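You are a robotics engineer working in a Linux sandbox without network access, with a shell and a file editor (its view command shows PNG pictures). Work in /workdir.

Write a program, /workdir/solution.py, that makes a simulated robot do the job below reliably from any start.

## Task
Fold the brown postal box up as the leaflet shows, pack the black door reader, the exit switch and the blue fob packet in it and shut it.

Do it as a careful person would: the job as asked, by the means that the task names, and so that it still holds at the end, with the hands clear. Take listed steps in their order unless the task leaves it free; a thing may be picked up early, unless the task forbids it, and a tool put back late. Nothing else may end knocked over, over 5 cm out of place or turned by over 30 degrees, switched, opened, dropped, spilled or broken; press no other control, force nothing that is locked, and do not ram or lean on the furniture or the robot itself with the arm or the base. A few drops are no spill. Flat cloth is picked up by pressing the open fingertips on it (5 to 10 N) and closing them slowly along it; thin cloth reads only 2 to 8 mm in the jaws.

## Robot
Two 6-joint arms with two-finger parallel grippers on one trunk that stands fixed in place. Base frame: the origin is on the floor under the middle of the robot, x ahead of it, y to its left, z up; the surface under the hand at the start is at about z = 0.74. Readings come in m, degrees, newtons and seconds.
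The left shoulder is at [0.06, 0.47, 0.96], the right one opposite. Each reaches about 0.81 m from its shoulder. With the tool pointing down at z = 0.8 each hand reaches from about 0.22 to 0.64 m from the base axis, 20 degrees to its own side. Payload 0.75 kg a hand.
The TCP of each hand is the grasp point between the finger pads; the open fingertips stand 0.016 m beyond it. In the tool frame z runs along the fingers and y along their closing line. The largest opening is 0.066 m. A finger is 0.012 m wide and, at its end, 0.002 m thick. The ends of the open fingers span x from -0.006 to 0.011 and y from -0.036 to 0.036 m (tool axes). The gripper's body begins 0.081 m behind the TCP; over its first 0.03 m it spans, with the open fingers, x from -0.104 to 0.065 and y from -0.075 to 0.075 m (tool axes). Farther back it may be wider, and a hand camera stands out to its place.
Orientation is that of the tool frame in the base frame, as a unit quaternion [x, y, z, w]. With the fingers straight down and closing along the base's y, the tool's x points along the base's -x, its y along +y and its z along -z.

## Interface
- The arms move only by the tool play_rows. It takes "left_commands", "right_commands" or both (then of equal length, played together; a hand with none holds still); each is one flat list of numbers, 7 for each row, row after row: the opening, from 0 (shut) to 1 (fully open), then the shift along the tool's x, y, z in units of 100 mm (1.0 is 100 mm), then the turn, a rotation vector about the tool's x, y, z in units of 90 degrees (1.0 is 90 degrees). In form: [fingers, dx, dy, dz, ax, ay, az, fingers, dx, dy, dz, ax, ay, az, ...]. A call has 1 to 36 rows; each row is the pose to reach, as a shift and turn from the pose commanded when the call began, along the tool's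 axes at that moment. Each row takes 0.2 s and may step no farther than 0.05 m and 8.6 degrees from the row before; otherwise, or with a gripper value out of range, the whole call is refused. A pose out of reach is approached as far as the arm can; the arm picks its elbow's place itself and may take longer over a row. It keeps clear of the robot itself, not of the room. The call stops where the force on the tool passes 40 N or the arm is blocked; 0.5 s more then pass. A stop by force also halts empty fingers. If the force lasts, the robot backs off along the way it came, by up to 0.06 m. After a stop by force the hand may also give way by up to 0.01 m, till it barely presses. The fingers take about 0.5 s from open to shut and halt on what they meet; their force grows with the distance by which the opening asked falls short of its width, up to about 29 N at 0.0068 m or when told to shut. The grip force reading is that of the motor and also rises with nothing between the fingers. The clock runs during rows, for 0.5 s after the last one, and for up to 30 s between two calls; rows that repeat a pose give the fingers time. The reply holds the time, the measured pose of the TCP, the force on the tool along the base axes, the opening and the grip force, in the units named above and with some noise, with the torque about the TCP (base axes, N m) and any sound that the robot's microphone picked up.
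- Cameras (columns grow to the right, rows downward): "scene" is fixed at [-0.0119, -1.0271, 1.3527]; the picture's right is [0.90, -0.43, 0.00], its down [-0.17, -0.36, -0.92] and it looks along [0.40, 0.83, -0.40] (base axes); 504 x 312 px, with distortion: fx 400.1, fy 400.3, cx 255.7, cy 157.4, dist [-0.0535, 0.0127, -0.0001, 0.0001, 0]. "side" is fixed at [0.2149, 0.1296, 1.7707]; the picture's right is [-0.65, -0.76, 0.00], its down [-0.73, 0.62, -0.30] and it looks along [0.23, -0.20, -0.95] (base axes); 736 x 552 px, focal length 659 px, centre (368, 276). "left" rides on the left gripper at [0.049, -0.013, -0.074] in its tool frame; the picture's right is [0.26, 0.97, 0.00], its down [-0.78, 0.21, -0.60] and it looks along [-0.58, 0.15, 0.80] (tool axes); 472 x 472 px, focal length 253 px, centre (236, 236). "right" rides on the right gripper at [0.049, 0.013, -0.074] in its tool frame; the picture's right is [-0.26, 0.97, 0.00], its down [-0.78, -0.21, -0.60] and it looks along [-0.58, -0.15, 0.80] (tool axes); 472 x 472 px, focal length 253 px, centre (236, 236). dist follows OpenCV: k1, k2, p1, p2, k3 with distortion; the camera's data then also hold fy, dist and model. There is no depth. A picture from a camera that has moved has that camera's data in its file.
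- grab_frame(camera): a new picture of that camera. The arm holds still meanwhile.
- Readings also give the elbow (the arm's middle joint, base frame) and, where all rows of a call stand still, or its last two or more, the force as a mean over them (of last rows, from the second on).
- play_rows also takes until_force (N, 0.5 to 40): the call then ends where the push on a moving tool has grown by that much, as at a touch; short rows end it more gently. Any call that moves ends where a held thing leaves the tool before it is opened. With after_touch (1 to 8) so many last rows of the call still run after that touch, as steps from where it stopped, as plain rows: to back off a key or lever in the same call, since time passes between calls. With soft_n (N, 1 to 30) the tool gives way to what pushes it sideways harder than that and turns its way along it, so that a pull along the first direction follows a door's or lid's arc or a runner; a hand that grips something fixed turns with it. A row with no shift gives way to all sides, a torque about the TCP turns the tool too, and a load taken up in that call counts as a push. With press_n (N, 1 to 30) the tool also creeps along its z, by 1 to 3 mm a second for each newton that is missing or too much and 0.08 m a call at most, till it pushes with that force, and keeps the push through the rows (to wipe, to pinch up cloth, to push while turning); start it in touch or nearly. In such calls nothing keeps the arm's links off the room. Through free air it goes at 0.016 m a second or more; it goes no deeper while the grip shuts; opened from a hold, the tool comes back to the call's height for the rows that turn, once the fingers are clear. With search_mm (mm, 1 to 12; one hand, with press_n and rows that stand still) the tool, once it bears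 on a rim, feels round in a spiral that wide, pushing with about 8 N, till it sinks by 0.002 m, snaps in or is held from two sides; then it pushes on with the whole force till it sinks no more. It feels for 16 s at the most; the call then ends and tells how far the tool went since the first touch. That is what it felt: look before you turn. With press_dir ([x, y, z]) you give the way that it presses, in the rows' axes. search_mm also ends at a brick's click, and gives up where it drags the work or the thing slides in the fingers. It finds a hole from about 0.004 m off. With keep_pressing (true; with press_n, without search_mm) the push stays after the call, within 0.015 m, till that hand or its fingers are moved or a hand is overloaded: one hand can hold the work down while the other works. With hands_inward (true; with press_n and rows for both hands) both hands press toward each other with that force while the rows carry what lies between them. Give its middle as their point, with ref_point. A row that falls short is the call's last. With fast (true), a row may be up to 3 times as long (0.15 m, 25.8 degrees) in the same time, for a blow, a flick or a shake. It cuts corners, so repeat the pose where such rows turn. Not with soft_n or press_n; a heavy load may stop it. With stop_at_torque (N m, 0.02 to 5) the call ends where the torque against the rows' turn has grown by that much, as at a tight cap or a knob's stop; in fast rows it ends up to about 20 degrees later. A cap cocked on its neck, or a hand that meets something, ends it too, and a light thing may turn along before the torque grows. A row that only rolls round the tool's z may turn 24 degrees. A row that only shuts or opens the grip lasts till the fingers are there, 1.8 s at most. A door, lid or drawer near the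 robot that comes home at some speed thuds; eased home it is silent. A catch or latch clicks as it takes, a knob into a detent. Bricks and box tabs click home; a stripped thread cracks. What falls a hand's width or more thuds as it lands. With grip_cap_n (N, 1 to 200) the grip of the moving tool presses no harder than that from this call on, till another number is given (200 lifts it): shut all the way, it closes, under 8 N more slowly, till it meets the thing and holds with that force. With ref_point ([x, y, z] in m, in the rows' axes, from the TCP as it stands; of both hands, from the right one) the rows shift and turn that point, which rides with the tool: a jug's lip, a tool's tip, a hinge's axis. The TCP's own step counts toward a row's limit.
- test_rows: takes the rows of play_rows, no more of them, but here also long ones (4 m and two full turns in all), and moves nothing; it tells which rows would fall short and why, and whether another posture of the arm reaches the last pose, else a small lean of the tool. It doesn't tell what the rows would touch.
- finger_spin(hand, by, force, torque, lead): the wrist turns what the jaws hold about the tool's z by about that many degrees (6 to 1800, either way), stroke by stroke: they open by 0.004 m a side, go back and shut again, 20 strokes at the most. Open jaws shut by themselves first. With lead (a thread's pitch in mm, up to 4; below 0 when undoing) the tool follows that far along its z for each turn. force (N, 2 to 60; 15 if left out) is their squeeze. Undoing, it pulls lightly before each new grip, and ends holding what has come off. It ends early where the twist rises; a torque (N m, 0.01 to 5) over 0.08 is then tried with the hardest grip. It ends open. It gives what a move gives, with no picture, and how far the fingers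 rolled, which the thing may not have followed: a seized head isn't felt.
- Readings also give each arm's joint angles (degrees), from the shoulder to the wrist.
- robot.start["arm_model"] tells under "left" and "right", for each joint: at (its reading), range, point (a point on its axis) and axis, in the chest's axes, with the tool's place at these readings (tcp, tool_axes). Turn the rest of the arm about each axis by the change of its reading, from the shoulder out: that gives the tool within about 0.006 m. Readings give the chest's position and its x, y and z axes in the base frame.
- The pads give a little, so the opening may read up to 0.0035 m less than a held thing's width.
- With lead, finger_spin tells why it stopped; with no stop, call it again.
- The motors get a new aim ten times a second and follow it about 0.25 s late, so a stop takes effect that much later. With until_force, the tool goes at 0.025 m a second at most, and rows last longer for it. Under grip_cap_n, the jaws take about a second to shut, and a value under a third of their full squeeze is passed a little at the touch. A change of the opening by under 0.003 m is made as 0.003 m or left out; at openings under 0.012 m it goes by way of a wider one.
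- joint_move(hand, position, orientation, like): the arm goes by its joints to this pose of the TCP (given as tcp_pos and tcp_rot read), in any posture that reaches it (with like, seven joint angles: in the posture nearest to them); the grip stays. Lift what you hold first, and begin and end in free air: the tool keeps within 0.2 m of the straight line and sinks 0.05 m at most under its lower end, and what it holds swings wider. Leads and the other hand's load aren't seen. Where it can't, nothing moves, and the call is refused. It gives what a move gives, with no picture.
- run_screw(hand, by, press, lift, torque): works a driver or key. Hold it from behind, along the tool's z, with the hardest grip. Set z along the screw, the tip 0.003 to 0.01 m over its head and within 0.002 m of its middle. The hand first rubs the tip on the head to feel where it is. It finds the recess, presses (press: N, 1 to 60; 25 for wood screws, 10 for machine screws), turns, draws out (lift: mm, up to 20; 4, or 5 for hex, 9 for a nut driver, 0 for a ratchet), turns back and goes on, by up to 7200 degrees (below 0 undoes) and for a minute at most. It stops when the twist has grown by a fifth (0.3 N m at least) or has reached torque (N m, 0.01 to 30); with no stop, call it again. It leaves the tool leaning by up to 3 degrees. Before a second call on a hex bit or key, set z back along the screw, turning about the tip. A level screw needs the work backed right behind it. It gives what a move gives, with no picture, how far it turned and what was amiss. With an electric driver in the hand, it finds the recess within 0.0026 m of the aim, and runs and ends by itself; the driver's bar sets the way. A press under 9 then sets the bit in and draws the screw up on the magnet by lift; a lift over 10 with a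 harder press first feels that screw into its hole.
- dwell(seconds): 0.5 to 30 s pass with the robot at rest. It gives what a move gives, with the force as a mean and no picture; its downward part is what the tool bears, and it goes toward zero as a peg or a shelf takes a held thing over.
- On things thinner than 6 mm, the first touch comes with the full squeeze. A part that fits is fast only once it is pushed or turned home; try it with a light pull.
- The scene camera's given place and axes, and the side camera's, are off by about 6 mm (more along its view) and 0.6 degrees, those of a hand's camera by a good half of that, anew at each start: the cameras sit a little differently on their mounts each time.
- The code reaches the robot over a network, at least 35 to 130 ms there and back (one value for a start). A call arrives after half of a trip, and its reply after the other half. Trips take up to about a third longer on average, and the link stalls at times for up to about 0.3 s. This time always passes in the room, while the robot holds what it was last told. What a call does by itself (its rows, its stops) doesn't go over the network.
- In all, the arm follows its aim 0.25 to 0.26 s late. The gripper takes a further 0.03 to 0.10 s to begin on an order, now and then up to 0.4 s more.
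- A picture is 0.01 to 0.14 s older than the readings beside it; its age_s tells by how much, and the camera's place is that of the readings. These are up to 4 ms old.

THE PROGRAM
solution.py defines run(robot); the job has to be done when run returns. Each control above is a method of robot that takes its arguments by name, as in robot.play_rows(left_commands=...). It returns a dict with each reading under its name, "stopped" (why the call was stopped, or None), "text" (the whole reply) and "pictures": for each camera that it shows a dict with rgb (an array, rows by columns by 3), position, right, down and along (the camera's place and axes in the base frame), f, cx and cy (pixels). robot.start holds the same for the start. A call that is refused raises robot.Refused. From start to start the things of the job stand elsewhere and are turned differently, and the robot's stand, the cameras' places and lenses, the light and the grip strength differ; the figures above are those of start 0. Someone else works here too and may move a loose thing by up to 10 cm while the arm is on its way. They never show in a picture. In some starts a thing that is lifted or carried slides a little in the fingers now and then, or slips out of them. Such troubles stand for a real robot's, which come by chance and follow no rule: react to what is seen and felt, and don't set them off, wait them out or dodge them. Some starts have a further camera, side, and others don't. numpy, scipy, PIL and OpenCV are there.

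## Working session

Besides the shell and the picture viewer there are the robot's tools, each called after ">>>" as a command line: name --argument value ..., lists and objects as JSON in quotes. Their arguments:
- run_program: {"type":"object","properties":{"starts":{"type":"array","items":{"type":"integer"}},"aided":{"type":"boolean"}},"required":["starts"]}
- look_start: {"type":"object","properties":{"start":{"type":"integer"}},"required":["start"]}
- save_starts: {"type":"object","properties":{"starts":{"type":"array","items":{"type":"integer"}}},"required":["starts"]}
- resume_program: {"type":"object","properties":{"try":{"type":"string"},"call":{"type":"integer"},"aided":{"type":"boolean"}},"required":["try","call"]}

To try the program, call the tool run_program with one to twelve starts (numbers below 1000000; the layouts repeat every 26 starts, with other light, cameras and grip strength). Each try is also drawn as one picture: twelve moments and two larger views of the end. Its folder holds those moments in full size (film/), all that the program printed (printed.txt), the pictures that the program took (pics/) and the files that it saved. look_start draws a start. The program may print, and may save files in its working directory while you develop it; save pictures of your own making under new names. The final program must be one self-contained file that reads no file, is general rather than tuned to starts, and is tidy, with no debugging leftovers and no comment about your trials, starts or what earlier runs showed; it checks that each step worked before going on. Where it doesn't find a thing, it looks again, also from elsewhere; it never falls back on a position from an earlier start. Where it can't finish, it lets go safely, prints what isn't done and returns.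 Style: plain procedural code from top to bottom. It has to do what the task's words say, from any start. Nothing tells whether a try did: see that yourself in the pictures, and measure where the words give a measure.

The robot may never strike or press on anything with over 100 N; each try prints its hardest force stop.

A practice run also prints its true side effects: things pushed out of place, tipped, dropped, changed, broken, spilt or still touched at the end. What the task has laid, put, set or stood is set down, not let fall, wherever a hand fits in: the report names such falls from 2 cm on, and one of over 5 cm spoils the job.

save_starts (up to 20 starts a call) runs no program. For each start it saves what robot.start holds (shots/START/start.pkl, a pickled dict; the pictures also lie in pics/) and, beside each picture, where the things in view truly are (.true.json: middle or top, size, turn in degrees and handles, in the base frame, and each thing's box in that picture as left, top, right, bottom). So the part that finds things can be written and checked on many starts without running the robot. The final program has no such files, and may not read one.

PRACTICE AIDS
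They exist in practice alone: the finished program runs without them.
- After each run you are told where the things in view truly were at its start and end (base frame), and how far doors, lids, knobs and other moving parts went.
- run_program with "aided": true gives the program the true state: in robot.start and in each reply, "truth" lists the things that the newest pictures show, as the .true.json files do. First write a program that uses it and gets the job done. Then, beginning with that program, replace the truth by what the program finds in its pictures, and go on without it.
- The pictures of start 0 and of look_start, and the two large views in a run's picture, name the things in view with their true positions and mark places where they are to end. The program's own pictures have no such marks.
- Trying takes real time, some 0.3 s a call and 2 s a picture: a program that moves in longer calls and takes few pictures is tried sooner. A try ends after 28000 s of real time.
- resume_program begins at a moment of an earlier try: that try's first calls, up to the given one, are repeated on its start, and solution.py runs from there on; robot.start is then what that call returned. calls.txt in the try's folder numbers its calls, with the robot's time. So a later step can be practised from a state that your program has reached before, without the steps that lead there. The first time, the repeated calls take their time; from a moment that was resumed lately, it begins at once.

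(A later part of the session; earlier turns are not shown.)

View /workdir/pics/side_a.png

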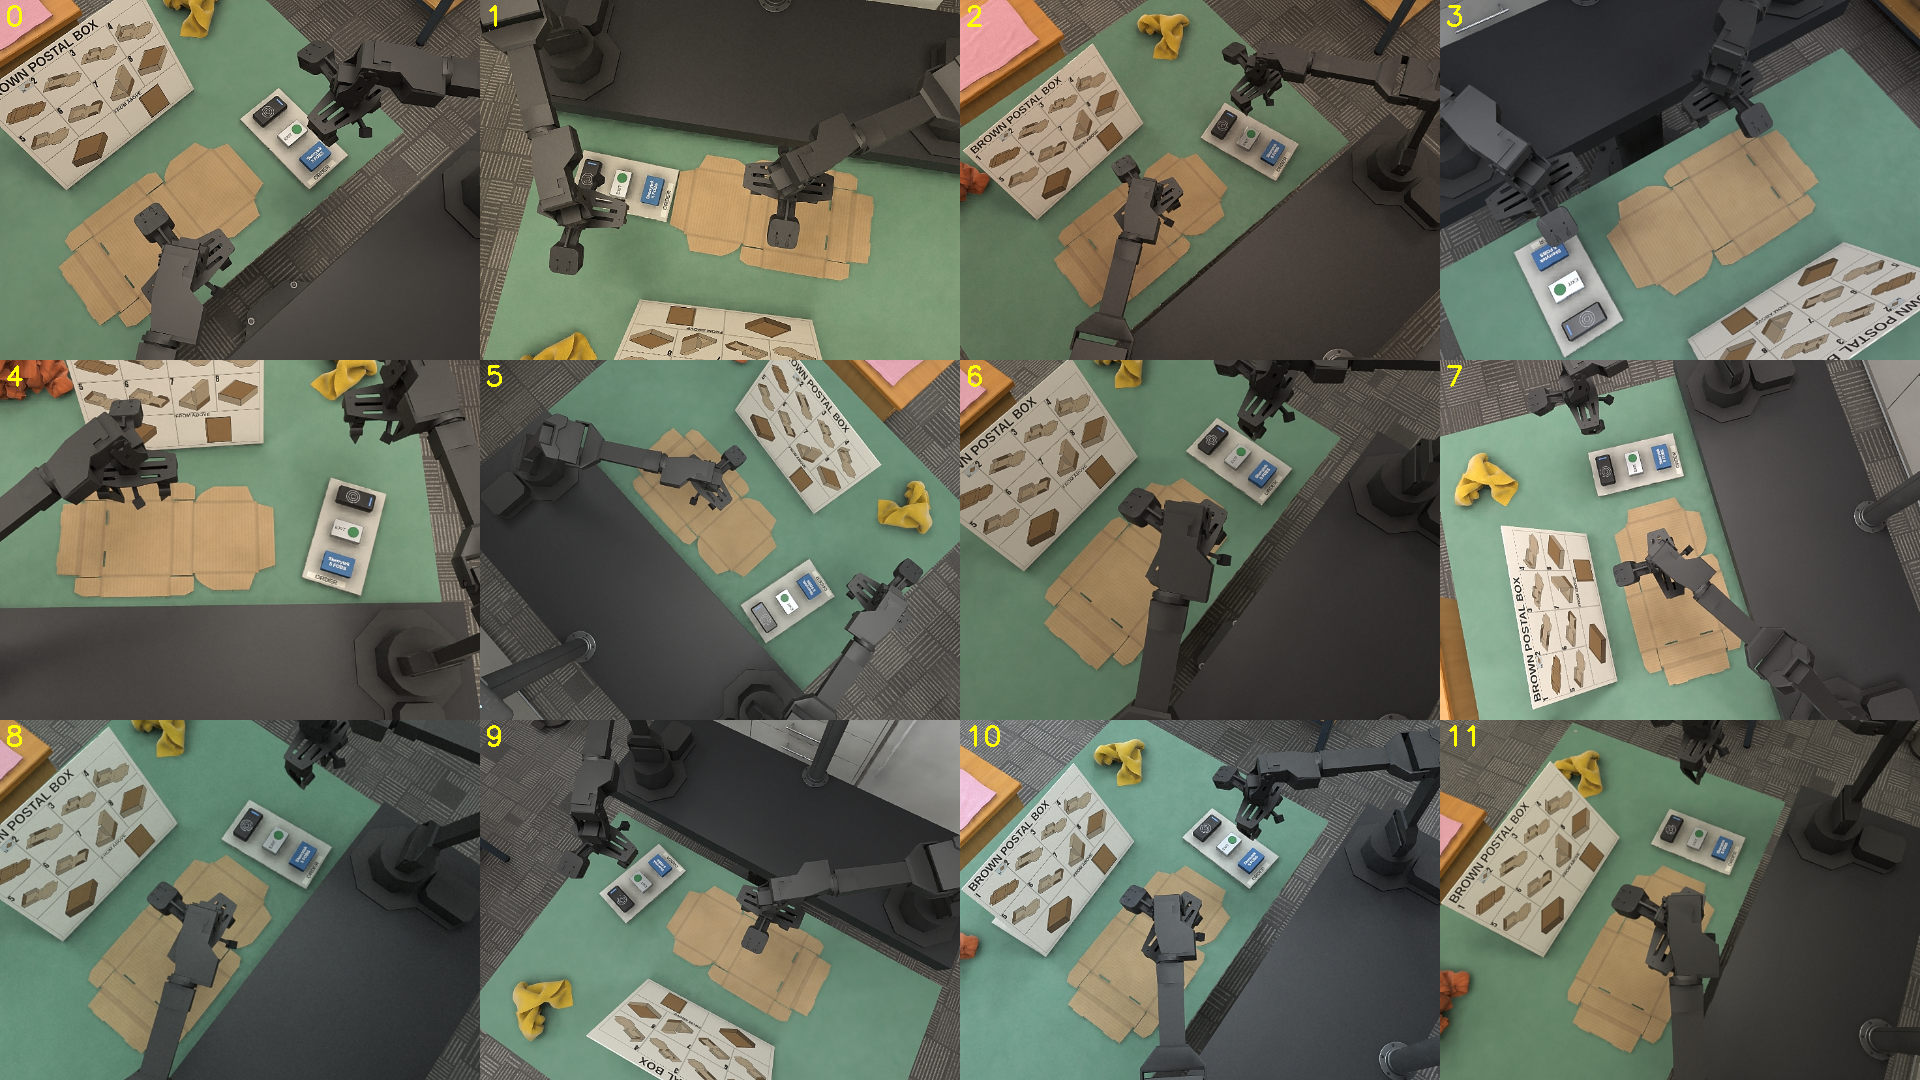

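View /workdir/pics/scene_a.png

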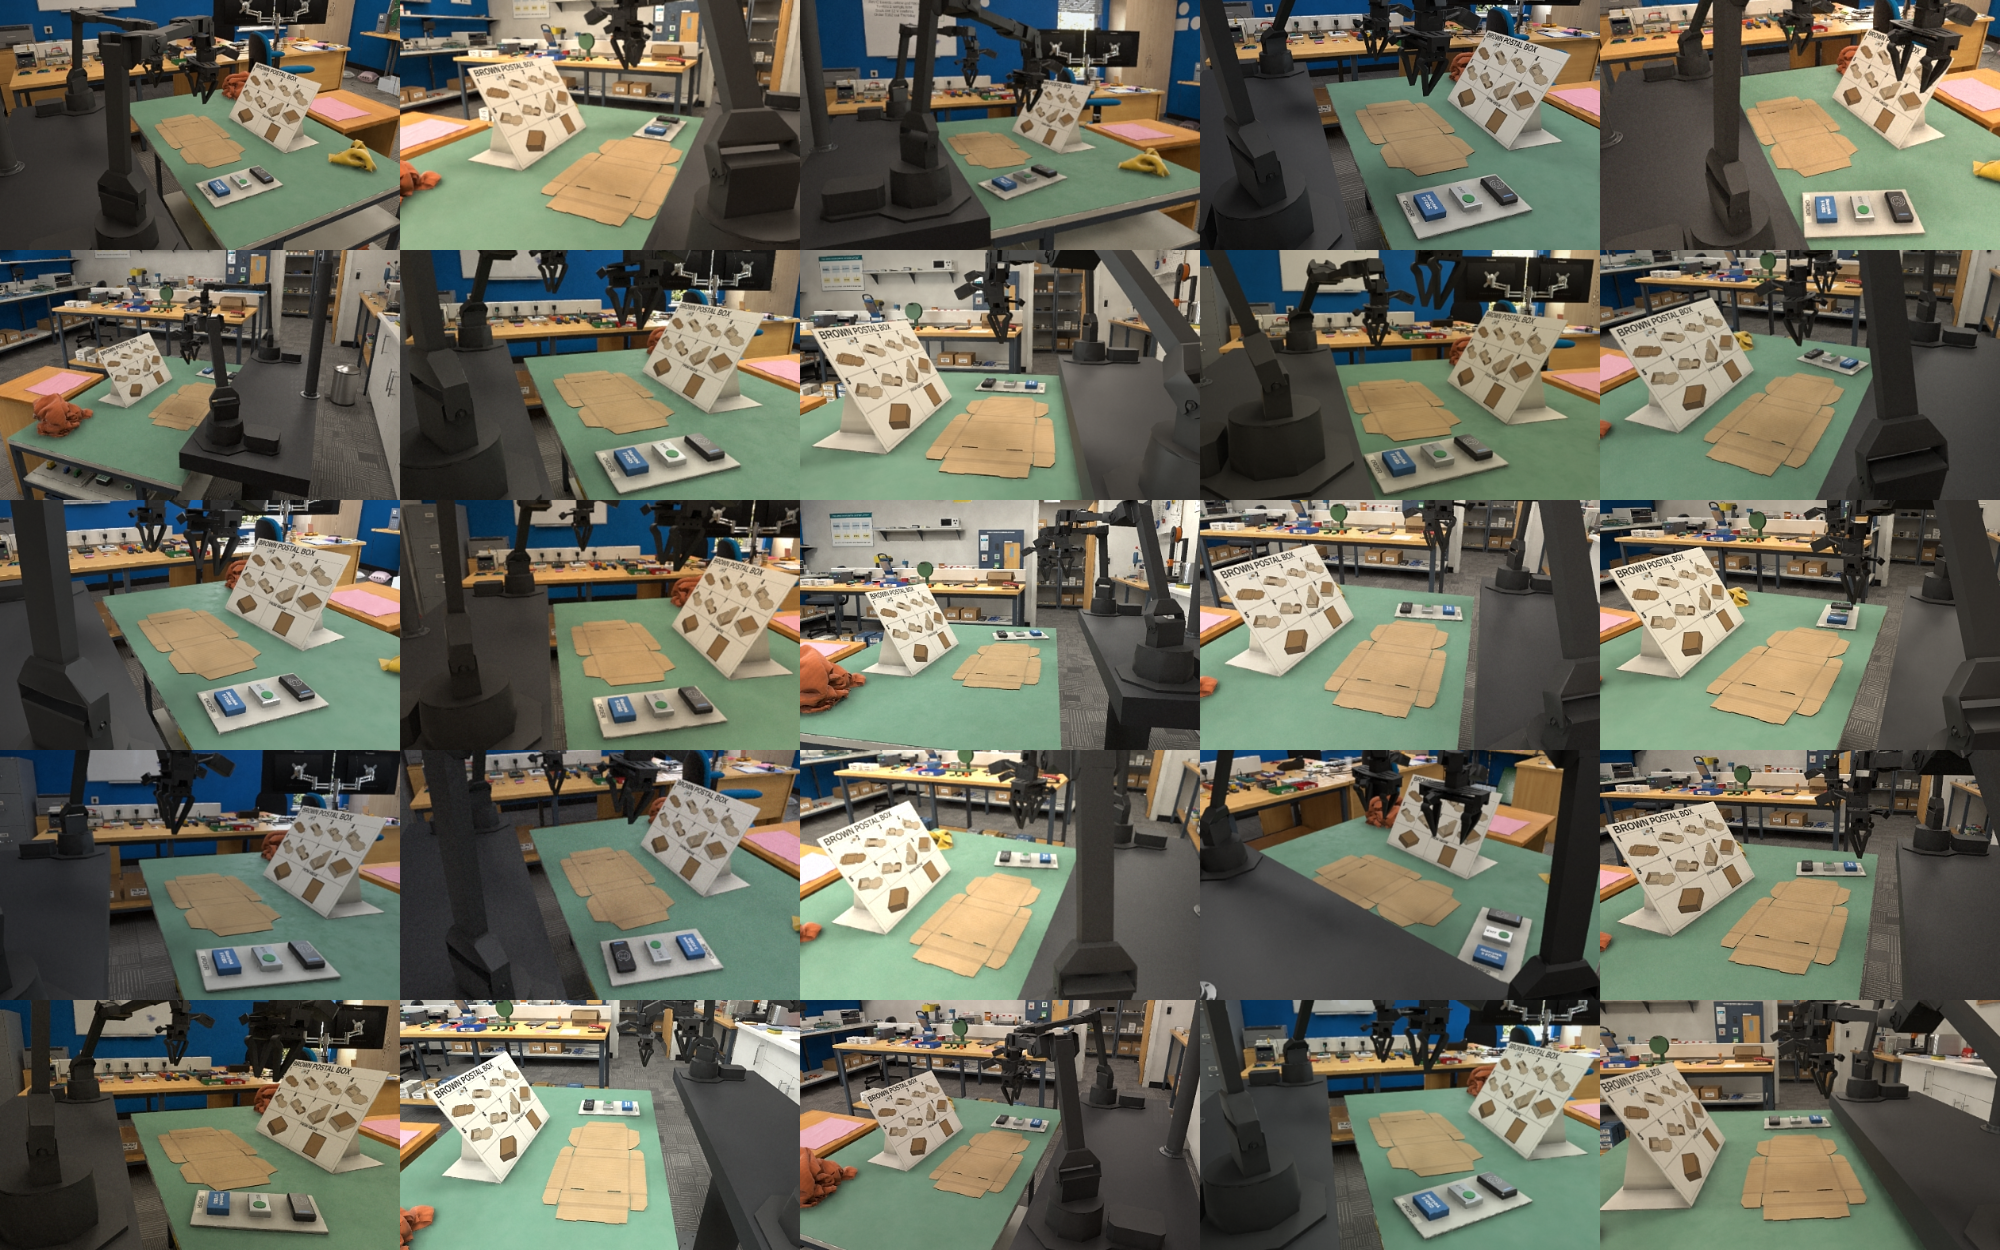

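```bash
cd /workdir; python3 -c "
import pickle,json,glob
for s in (1,4,5,8,24):
    T={}
    for f in glob.glob(f'shots/{s}/pics/*.true.json'):
        for t in json.load(open(f))['things']: T[t['name']]=t
    if s==4:
      for k,t in sorted(T.items()): print({a:b for a,b in t.items() if a!='box'})
    print(s,len(T))
names={}
for s in range(26):
    for f in glob.glob(f'shots/{s}/pics/*.true.json'):
        for t in json.load(open(f))['things']: names[t['name']]=names.get(t['name'],0)+1
print(names)
"
cat > solution.py <<'EOF'
import numpy as np, cv2
from scipy.spatial.transform import Rotation as Rot

def pose(r,h):
    return np.array(r[h+'_tcp_pos']), Rot.from_quat(r[h+'_tcp_rot']).as_matrix()

def run(robot):
    r=robot.start
    cmd={h:pose(r,h) for h in ('left','right')}
    def go(h,p,R,g=1.0):
        p0,R0=cmd[h]
        d=R0.T@(np.array(p)-p0); w=Rot.from_matrix(R0.T@R).as_rotvec()
        n=int(max(np.linalg.norm(d)/0.03,np.degrees(np.linalg.norm(w))/7))+1
        rows=[]
        for i in range(1,n+1):
            rows+= [g]+list(d*i/n*10)+list(w*i/n/(np.pi/2))
        r=robot.play_rows(**{h+'_commands':[float(x) for x in rows]})
        cmd[h]=(np.array(p),R)
        print(r['text']); print(list(r.keys()), list(r.get('pictures',{}).keys()))
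        return r
    D=np.diag([-1.,1,-1])
    def Ry(a): return Rot.from_euler('y',a,degrees=True).as_matrix()
    def Rz(a): return Rot.from_euler('z',a,degrees=True).as_matrix()
    go('left',[0.40,0.15,0.98],Ry(-5)@D)
    robot.grab_frame(camera='left')
    go('left',[0.48,0.15,0.98],Rz(-10)@Ry(-25)@D)
    robot.grab_frame(camera='left')
    go('left',[0.50,0.02,0.98],Rz(-10)@Ry(-25)@D)
    robot.grab_frame(camera='left')
    go('left',[0.50,0.20,1.0],Rz(-10)@Ry(-25)@D)
    robot.grab_frame(camera='left')
    go('left',[0.30,0.3,1.0],D)
    r=robot.grab_frame(camera='side')
    print(r['text'])
    robot.grab_frame(camera='scene')
EOF
```

```text
1 16
{'name': 'black door reader', 'centre': [0.435, -0.419, 0.757], 'size': [0.09, 0.044, 0.018], 'yaw': -109.0, 'tilt': 0, 'foot_top_z': [0.748, 0.766]}
{'name': 'blue fob packet', 'centre': [0.276, -0.365, 0.756], 'size': [0.07, 0.045, 0.017], 'yaw': -109.0, 'tilt': 0, 'foot_top_z': [0.748, 0.765]}
{'name': 'brown postal box', 'centre': [0.35, 0.1, 0.741], 'size': [0.183, 0.163, 0.003], 'yaw': -180.0, 'tilt': 0, 'foot_top_z': [0.74, 0.743]}
{'name': 'brown postal box back wall', 'centre': [0.35, -0.006, 0.741], 'moves': 'turns', 'axis': [-1.0, 0.0, 0.0], 'pivot': [0.35, 0.018, 0.741], 'now': -0.0, 'shut_open': [90.0, 0.0]}
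{'name': 'brown postal box front wall', 'centre': [0.35, 0.205, 0.741], 'moves': 'turns', 'axis': [1.0, 0.0, 0.0], 'pivot': [0.35, 0.181, 0.741], 'now': -0.0, 'shut_open': [90.0, 0.0]}
{'name': 'brown postal box inside', 'top': [0.35, 0.098, 0.743], 'size': [0.156, 0.126], 'yaw': -180.0}
{'name': 'brown postal box left back ear', 'centre': [0.465, -0.006, 0.741], 'handles': [[0.456, -0.026, 0.741]], 'moves': 'turns', 'axis': [-1.0, 0.0, 0.0], 'pivot': [0.466, 0.021, 0.741], 'now': 0.0, 'shut_open': [90.0, 0.0]}
{'name': 'brown postal box left lid wing', 'centre': [0.455, -0.11, 0.741], 'handles': [[0.469, -0.121, 0.741]], 'moves': 'turns', 'axis': [0.0, -1.0, 0.0], 'pivot': [0.437, -0.107, 0.741], 'now': 0.0, 'shut_open': [90.0, 0.0]}
{'name': 'brown postal box left side', 'centre': [0.466, 0.1, 0.741], 'moves': 'turns', 'axis': [0.0, -1.0, 0.0], 'pivot': [0.442, 0.1, 0.741], 'now': 0.0, 'shut_open': [90.0, 0.0]}
{'name': 'brown postal box lid', 'centre': [0.35, -0.107, 0.741], 'moves': 'turns', 'axis': [-1.0, 0.0, 0.0], 'pivot': [0.35, -0.03, 0.741], 'now': 0.0, 'shut_open': [90.0, 0.0]}
{'name': 'brown postal box right back ear', 'centre': [0.235, -0.006, 0.741], 'handles': [[0.239, -0.026, 0.741]], 'moves': 'turns', 'axis': [-1.0, 0.0, 0.0], 'pivot': [0.234, 0.021, 0.741], 'now': 0.0, 'shut_open': [90.0, 0.0]}
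{'name': 'brown postal box right lid wing', 'centre': [0.245, -0.11, 0.741], 'handles': [[0.231, -0.121, 0.741]], 'moves': 'turns', 'axis': [0.0, 1.0, 0.0], 'pivot': [0.263, -0.107, 0.741], 'now': 0.0, 'shut_open': [90.0, 0.0]}
{'name': 'brown postal box right side', 'centre': [0.234, 0.1, 0.741], 'moves': 'turns', 'axis': [0.0, 1.0, 0.0], 'pivot': [0.259, 0.1, 0.741], 'now': 0.0, 'shut_open': [90.0, 0.0]}
{'name': 'brown postal box wall top', 'centre': [0.35, 0.233, 0.741], 'moves': 'turns', 'axis': [1.0, 0.0, 0.0], 'pivot': [0.35, 0.229, 0.741], 'now': -0.0, 'shut_open': [90.0, 0.0]}
{'name': 'exit switch', 'centre': [0.355, -0.392, 0.757], 'size': [0.07, 0.044, 0.018], 'yaw': -109.0, 'tilt': 0, 'foot_top_z': [0.748, 0.766]}
{'name': 'order board', 'centre': [0.35, -0.39, 0.744], 'size': [0.14, 0.26, 0.008], 'yaw': -109.0, 'tilt': 0, 'foot_top_z': [0.74, 0.748]}
4 16
5 16
8 16
24 16
{'brown postal box': 104, 'black door reader': 104, 'brown postal box inside': 104, 'exit switch': 104, 'blue fob packet': 104, 'brown postal box right back ear': 104, 'brown postal box right side': 104, 'brown postal box right lid wing': 104, 'brown postal box right front ear': 84, 'brown postal box back wall': 104, 'order board': 96, 'brown postal box lid': 100, 'brown postal box front wall': 100, 'brown postal box lid flap': 88, 'brown postal box wall top': 64, 'brown postal box inner wall': 24, 'brown postal box left back ear': 60, 'brown postal box left side': 44, 'brown postal box left lid wing': 52, 'brown postal box left front ear': 4}
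```

>>> run_program --starts '[4]' --aided true

```text
start 4: the program ran to its end; ended at 10 s after 11 calls; force stops 0; side effects: none; picture: runs/003_start4/film.png
truly, at the start (base frame, m): brown postal box middle [0.35, 0.1, 0.741], turned -180.0 degrees; black door reader middle [0.435, -0.419, 0.757], turned -109.0 degrees; brown postal box inside top [0.35, 0.098, 0.743], turned -180.0 degrees; exit switch middle [0.355, -0.392, 0.757], turned -109.0 degrees; blue fob packet middle [0.276, -0.365, 0.756], turned -109.0 degrees; brown postal box back wall middle [0.35, -0.006, 0.741], turned to -0.0 degrees (shut 90.0, open 0.0); brown postal box left back ear middle [0.465, -0.006, 0.741], turned to 0.0 degrees (shut 90.0, open 0.0); brown postal box right back ear middle [0.235, -0.006, 0.741], turned to 0.0 degrees (shut 90.0, open 0.0); brown postal box left side middle [0.466, 0.1, 0.741], turned to 0.0 degrees (shut 90.0, open 0.0); brown postal box right side middle [0.234, 0.1, 0.741], turned to 0.0 degrees (shut 90.0, open 0.0); brown postal box lid middle [0.35, -0.107, 0.741], turned to 0.0 degrees (shut 90.0, open 0.0); order board middle [0.35, -0.39, 0.744], turned -109.0 degrees; brown postal box front wall middle [0.35, 0.205, 0.741], turned to -0.0 degrees (shut 90.0, open 0.0); brown postal box left lid wing middle [0.455, -0.11, 0.741], turned to 0.0 degrees (shut 90.0, open 0.0); brown postal box right lid wing middle [0.245, -0.11, 0.741], turned to 0.0 degrees (shut 90.0, open 0.0); brown postal box wall top middle [0.35, 0.233, 0.741], turned to -0.0 degrees (shut 90.0, open 0.0)
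truly, at the end (base frame, m): brown postal box middle [0.35, 0.1, 0.741], turned -180.0 degrees; black door reader middle [0.435, -0.419, 0.757], turned -109.0 degrees; brown postal box inside top [0.35, 0.098, 0.743], turned -180.0 degrees; exit switch middle [0.355, -0.392, 0.757], turned -109.0 degrees; blue fob packet middle [0.276, -0.365, 0.756], turned -109.0 degrees; brown postal box inner wall middle [0.35, 0.26, 0.741], turned to 0.0 degrees (shut 90.0, open 0.0); brown postal box wall top middle [0.35, 0.233, 0.741], turned to -0.0 degrees (shut 90.0, open 0.0); brown postal box front wall middle [0.35, 0.205, 0.741], turned to -0.0 degrees (shut 90.0, open 0.0); brown postal box right front ear middle [0.234, 0.207, 0.741], turned to -0.0 degrees (shut 90.0, open 0.0); brown postal box left front ear middle [0.466, 0.207, 0.741], turned to -0.0 degrees (shut 90.0, open 0.0); order board middle [0.35, -0.39, 0.744], turned -109.0 degrees; brown postal box right side middle [0.234, 0.1, 0.741], turned to 0.0 degrees (shut 90.0, open 0.0); brown postal box left side middle [0.466, 0.1, 0.741], turned to 0.0 degrees (shut 90.0, open 0.0); brown postal box lid flap middle [0.35, -0.203, 0.741], turned to 0.0 degrees (shut 90.0, open 0.0); brown postal box back wall middle [0.35, -0.006, 0.741], turned to -0.0 degrees (shut 90.0, open 0.0); brown postal box right back ear middle [0.235, -0.006, 0.741], turned to 0.0 degrees (shut 90.0, open 0.0)
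truly, parts that move: brown postal box back wall turns from 90 (shut) to 0 (open) degrees: -0 at the start, -0 to -0 on the way, -0 at the end; brown postal box left back ear turns from 90 (shut) to 0 (open) degrees: 0 at the start, 0 to 0 on the way, 0 at the end; brown postal box right back ear turns from 90 (shut) to 0 (open) degrees: 0 at the start, 0 to 0 on the way, 0 at the end; brown postal box left side turns from 90 (shut) to 0 (open) degrees: 0 at the start, 0 to 0 on the way, 0 at the end; brown postal box right side turns from 90 (shut) to 0 (open) degrees: 0 at the start, 0 to 0 on the way, 0 at the end; brown postal box lid turns from 90 (shut) to 0 (open) degrees: 0 at the start, 0 to 0 on the way, 0 at the end; brown postal box front wall turns from 90 (shut) to 0 (open) degrees: -0 at the start, -0 to -0 on the way, -0 at the end; brown postal box left lid wing turns from 90 (shut) to 0 (open) degrees: 0 at the start, 0 to 0 on the way, 0 at the end
 "left joints allow a turn about the tool's z of", 'chest position', 'chest axes', 'truth', 'pictures'] []
clock: 6.9
left_tcp_pos: [0.4995, 0.1987, 0.9945]
left_tcp_rot: [0.082, 0.974, -0.021, 0.209]
left_wrist_force: [3.6, -2.7, 0.3]
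left_moment: [0.03, 0.05, 0.01]
left_grip_width: 0.066
left_grasp_force: 0.0
left_joint angles: [35.5, 17.2, 0.0, 82.8, -11.7, 58.4, 30.1]
left_elbow: [0.179, 0.3851, 1.2289]
right_tcp_pos: [0.4456, -0.3825, 1.0512]
right_tcp_rot: [-0.001, 1.0, -0.003, -0.01]
right_wrist_force: [-1.3, 0.0, -0.3]
right_moment: [0.01, -0.02, 0.01]
right_grip_width: 0.066
right_grasp_force: 0.1
right_joint angles: [12.9, 7.8, 0.0, 81.9, -0.2, 91.6, 12.7]
right_elbow: [0.1571, -0.448, 1.249]
left joints allow a turn about the tool's z of: [200.0, -140.0]
chest position: [0.0, -0.0, 0.9598]
chest axes: [[1.0, 0.0, 0.0], [0.0, 1.0, 0.0], [0.0, 0.0, 1.0]]
['stopped', 'text', 'clock', 'left_tcp_pos', 'left_tcp_rot', 'left_wrist_force', 'left_moment', 'left_grip_width', 'left_grasp_force', 'left_joint angles', 'left_elbow', 'right_tcp_pos', 'right_tcp_rot', 'right_wrist_force', 'right_moment', 'right_grip_width', 'right_grasp_force', 'right_joint angles', 'right_elbow', "left joints allow a turn about the tool's z of", 'chest position', 'chest axes', 'truth', 'pictures'] []
clock: 9.2
left_tcp_pos: [0.3012, 0.2976, 0.9997]
left_tcp_rot: [0.004, 1.0, -0.005, 0.003]
left_wrist_force: [2.3, -0.9, 0.7]
left_moment: [-0.01, -0.04, -0.03]
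left_grip_width: 0.066
left_grasp_force: 0.0
left_joint angles: [35.3, -10.9, 0.0, 113.7, 0.3, 76.7, 34.8]
left_elbow: [0.0621, 0.469, 1.2661]
right_tcp_pos: [0.4456, -0.3825, 1.0512]
right_tcp_rot: [-0.001, 1.0, -0.003, -0.01]
right_wrist_force: [-1.3, -0.6, 0.4]
right_moment: [0.01, 0.02, 0.0]
right_grip_width: 0.066
right_grasp_force: 0.2
right_joint angles: [12.9, 7.8, 0.0, 81.9, -0.2, 91.6, 12.7]
right_elbow: [0.1571, -0.448, 1.249]
left joints allow a turn about the tool's z of: [210.0, -140.0]
chest position: [0.0, -0.0, 0.9598]
chest axes: [[1.0, 0.0, 0.0], [0.0, 1.0, 0.0], [0.0, 0.0, 1.0]]
['stopped', 'text', 'clock', 'left_tcp_pos', 'left_tcp_rot', 'left_wrist_force', 'left_moment', 'left_grip_width', 'left_grasp_force', 'left_joint angles', 'left_elbow', 'right_tcp_pos', 'right_tcp_rot', 'right_wrist_force', 'right_moment', 'right_grip_width', 'right_grasp_force', 'right_joint angles', 'right_elbow', "left joints allow a turn about the tool's z of", 'chest position', 'chest axes', 'truth', 'pictures'] []
taken
```

```bash
cd /workdir; ls -R runs/003_start4 | head -60; cat runs/003_start4/calls.txt | cut -c1-200; ls runs
```

```text
runs/003_start4:
calls.txt
film
film.png
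pics
printed.txt
solution.py

runs/003_start4/film:
00_0s.png
01_0s.png
02_7s.png
03_7s.png
04_7s.png
05_7s.png
06_9s.png
07_9s.png
08_9s.png
09_9s.png
10_10s.png
11_10s.png

runs/003_start4/pics:
000_left.json
000_left.png
000_right.json
000_right.png
000_scene.json
000_scene.png
000_side.json
000_side.png
002_left.json
002_left.png
004_left.json
004_left.png
006_left.json
006_left.png
009_left.json
009_left.png
011_side.json
011_side.png
012_scene.json
012_scene.png
1 1.6 s play_rows
2 1.7 s grab_frame
3 3.1 s play_rows
4 3.2 s grab_frame
5 4.8 s play_rows
6 4.9 s grab_frame
7 6.9 s play_rows
8 7.0 s grab_frame
9 9.2 s play_rows
10 9.3 s grab_frame
11 9.4 s grab_frame
003_start4
```

```bash
cd /workdir; python3 -c "
import cv2,numpy as np
ims=[cv2.resize(cv2.imread(f'runs/003_start4/pics/{n}_left.png')[::-1,::-1],None,fx=2,fy=2,interpolation=cv2.INTER_CUBIC) for n in ('002','004','006','009')]
cv2.imwrite('pics/t.png',np.vstack([np.hstack(ims[:2]),np.hstack(ims[2:])]))
"
```

```text
(no output)
```

View /workdir/pics/t.png

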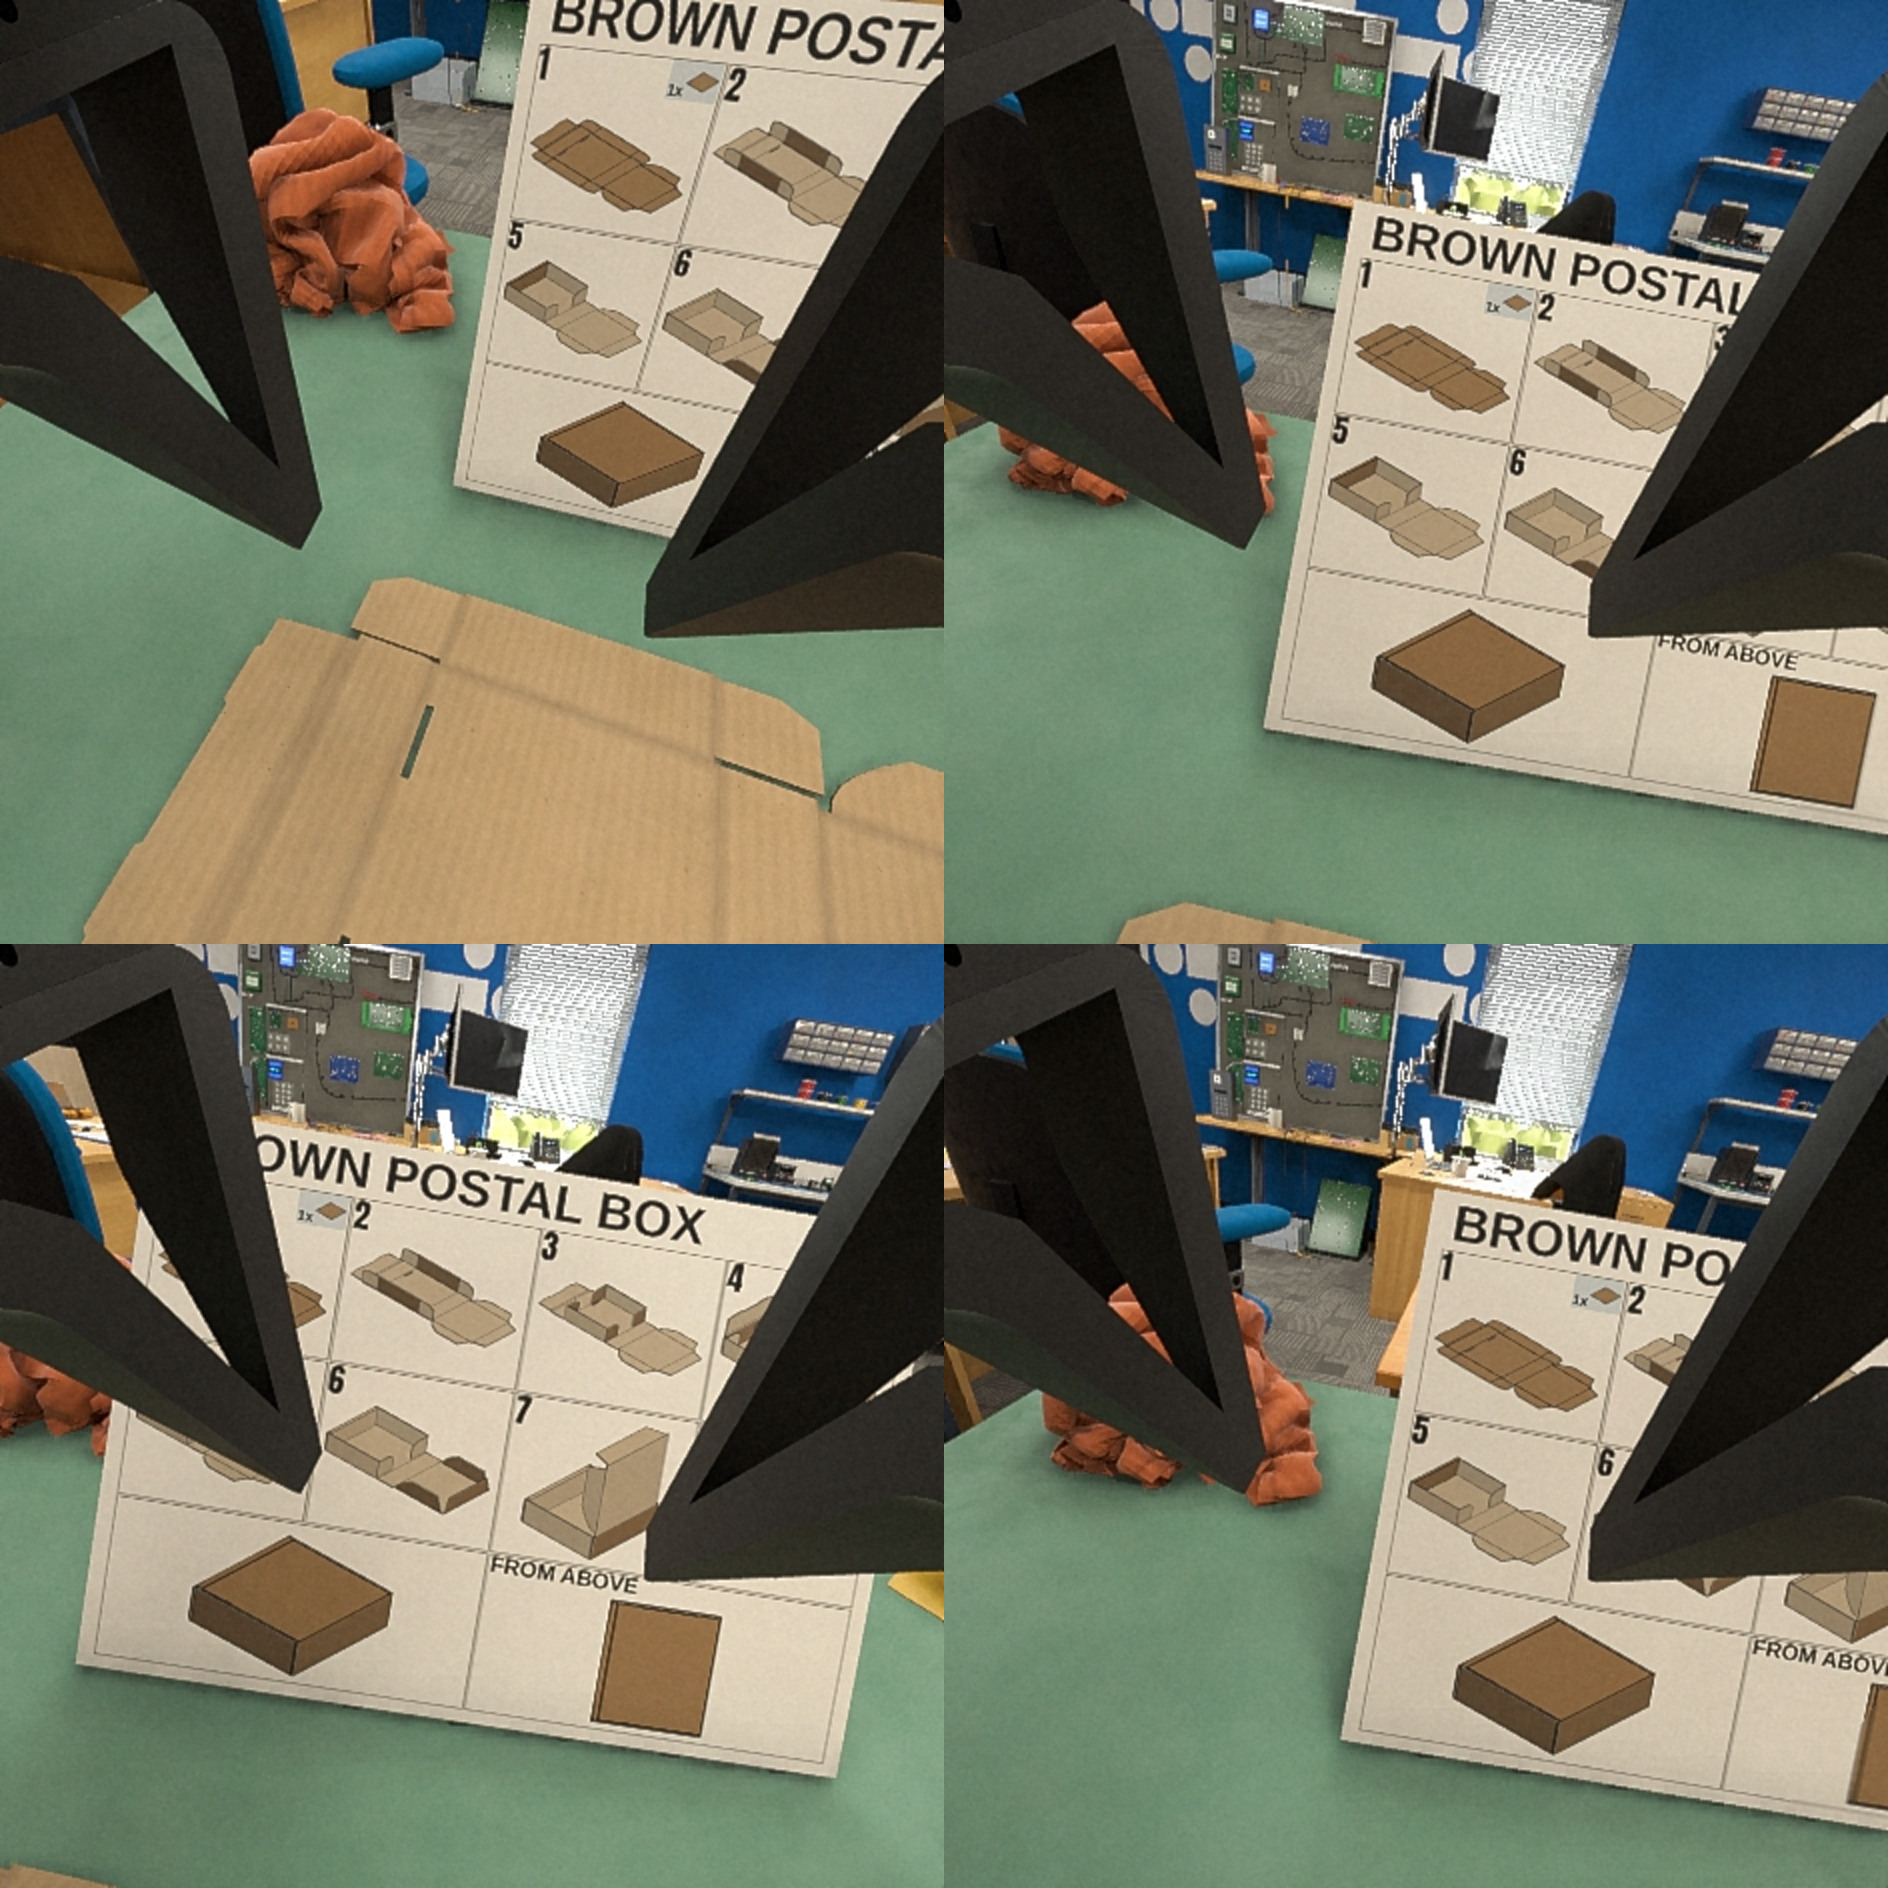

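```bash
cd /workdir; cat > vis.py <<'EOF'
import numpy as np, cv2, json, pickle
def load(path):
    c=json.load(open(path+'.json'))
    c={k:(np.array(v) if isinstance(v,list) else v) for k,v in c.items()}
    c['rgb']=cv2.imread(path+'.png')[:,:,::-1].copy()
    return c
def project(c,P):
    d=np.asarray(P,float)-c['position']
    z=d@c['along']; x=d@c['right']/z; y=d@c['down']/z
    if 'dist' in c:
        k1,k2,p1,p2,k3=c['dist']; r2=x*x+y*y; s=1+k1*r2+k2*r2**2+k3*r2**3
        x,y=x*s+2*p1*x*y+p2*(r2+2*x*x), y*s+p1*(r2+2*y*y)+2*p2*x*y
    return np.stack([c['cx']+c['f']*x,c['cy']+c.get('fy',c['f'])*y],-1)
def rectify(c,x0,x1,y0,y1,z,res):
    xs=np.arange(x1,x0,-res); ys=np.arange(y1,y0,-res)
    X,Y=np.meshgrid(xs,ys,indexing='ij')
    uv=project(c,np.stack([X,Y,0*X+z],-1)).astype(np.float32)-0.5
    return cv2.remap(c['rgb'],uv[...,0],uv[...,1],cv2.INTER_CUBIC)
EOF
python3 -c "
from vis import *
import glob
# average the rectified side views after aligning them
ref=None;st=[]
for s in range(26):
    T={t['name']:t for t in json.load(open(f'shots/{s}/pics/000_side.true.json'))['things']}
    b=T['brown postal box']['centre']
    c=load(f'shots/{s}/pics/000_side')
    im=rectify(c,b[0]-0.18,b[0]+0.18,b[1]-0.36,b[1]+0.22,0.743,0.0005).astype(np.float32)
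    st.append(im)
    print(s,c['f'],c['rgb'].shape,c['position'], 'dist' in c)
np.save('/tmp/st.npy',np.array(st).astype(np.uint8))
"

```

```text
0 659.4 (552, 736, 3) [0.2149 0.1296 1.7707] False
1 638.7 (552, 736, 3) [ 0.5339 -0.0228  1.8011] False
2 758.3 (552, 736, 3) [0.0426 0.233  2.1082] False
3 654.9 (552, 736, 3) [ 0.6799 -0.2685  1.7099] False
4 686.5 (552, 736, 3) [ 0.0608 -0.1338  1.7616] False
5 686.3 (552, 736, 3) [ 0.2107 -0.1319  2.1386] False
6 623.3 (552, 736, 3) [0.1643 0.1626 1.7204] False
7 734.3 (552, 736, 3) [0.3635 0.1624 2.0978] False
8 626.9 (552, 736, 3) [0.1445 0.0316 1.7552] False
9 494.3 (552, 736, 3) [0.5726 0.0865 1.7523] False
10 758.3 (552, 736, 3) [0.1026 0.3628 2.0317] False
11 550.1 (552, 736, 3) [0.2175 0.1747 1.7302] False
12 591.0 (552, 736, 3) [0.3192 0.0916 1.782 ] False
13 758.3 (552, 736, 3) [0.057  0.2723 2.0552] False
14 679.6 (552, 736, 3) [ 0.2633 -0.0899  1.8269] False
15 603.1 (552, 736, 3) [ 0.4976 -0.0344  1.7746] False
16 603.0 (552, 736, 3) [0.1352 0.1606 1.712 ] False
17 758.3 (552, 736, 3) [-0.0237  0.2529  2.0767] False
18 683.7 (552, 736, 3) [ 0.5181 -0.02    1.7691] False
19 652.2 (552, 736, 3) [ 0.1409 -0.0299  1.7379] False
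20 648.7 (552, 736, 3) [ 0.2669 -0.1035  1.7641] False
21 569.1 (552, 736, 3) [0.3362 0.1145 1.7685] False
22 758.3 (552, 736, 3) [0.069  0.3845 2.0221] False
23 592.1 (552, 736, 3) [0.2545 0.0703 1.7534] False
24 613.4 (552, 736, 3) [0.1405 0.0495 1.7659] False
25 581.3 (552, 736, 3) [0.1513 0.2105 1.716 ] FalseTraceback (most recent call last):
  File "<string>", line 13, in <module>
    np.save('/tmp/st.npy',np.array(st).astype(np.uint8))
                          ~~~~~~~~^^^^
ValueError: setting an array element with a sequence. The requested array has an inhomogeneous shape after 1 dimensions. The detected shape was (26,) + inhomogeneous part.
```

```bash
cd /workdir; sed -i 's/xs=np.arange(x1,x0,-res); ys=np.arange(y1,y0,-res)/xs=x1-res*np.arange(round((x1-x0)\/res)); ys=y1-res*np.arange(round((y1-y0)\/res))/' vis.py
python3 -c "
from vis import *
st=[];ms=[]
for s in range(26):
    T={t['name']:t for t in json.load(open(f'shots/{s}/pics/000_side.true.json'))['things']}
    b=T['brown postal box']['centre']
    c=load(f'shots/{s}/pics/000_side')
    im=rectify(c,b[0]-0.18,b[0]+0.18,b[1]-0.36,b[1]+0.22,0.743,0.0005).astype(np.float32)
    st.append(im)
def feat(im):
    s=im.sum(2)+30
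    return ((im[...,0]-im[...,1])/s).astype(np.float32)
def mask(im):
    m=(im.max(2)>85)&(im.max(2)-im.min(2)>20)
    return cv2.erode(m.astype(np.uint8),np.ones((15,15),np.uint8))
ref=feat(st[3])
out=[];W=[]
for s,im in enumerate(st):
    w=np.eye(2,3,dtype=np.float32)
    try:
        for g in (41,11,3):
            cc,w=cv2.findTransformECC(cv2.GaussianBlur(ref,(g,g),0),cv2.GaussianBlur(feat(im),(g,g),0),w,cv2.MOTION_AFFINE,(3,60,1e-6),mask(im),1)
    except Exception as e: print(s,'fail'); continue
    W.append(w)
    out.append((im,w))
Wm=np.vstack([np.median(W,0),[0,0,1]])
print(Wm)
acc=[]
for im,w in out:
    w2=(np.vstack([w,[0,0,1]])@np.linalg.inv(Wm))[:2]
    a=cv2.warpAffine(im,w2,im.shape[1::-1],flags=cv2.INTER_CUBIC|cv2.WARP_INVERSE_MAP)
    a[mask(a)==0]=np.nan
    acc.append(a)
med=np.nan_to_num(np.nanmedian(acc,0))
cv2.imwrite('pics/blank_mean.png',np.clip(med[...,::-1],0,255).astype(np.uint8))
im=cv2.resize(np.clip((med[...,::-1]-60)*1.6,0,255).astype(np.uint8),None,fx=1.6,fy=1.6)
for x in range(-160,161,20):
    v=int((180-x)*2*1.6); cv2.line(im,(0,v),(12,v),(255,255,255)); cv2.putText(im,str(x),(14,v+4),0,0.4,(255,255,255))
for y in range(-340,201,20):
    u=int((220-y)*2*1.6); cv2.line(im,(u,0),(u,12),(255,255,255)); cv2.putText(im,str(y),(u-12,24),0,0.4,(255,255,255))
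cv2.imwrite('pics/t.png',im)
" 2>/dev/null
```

```text
[[ 1.00199544e+00  1.54196378e-03 -1.70606194e+01]
 [-1.12332311e-03  9.99714375e-01 -1.01436157e+01]
 [ 0.00000000e+00  0.00000000e+00  1.00000000e+00]]
```

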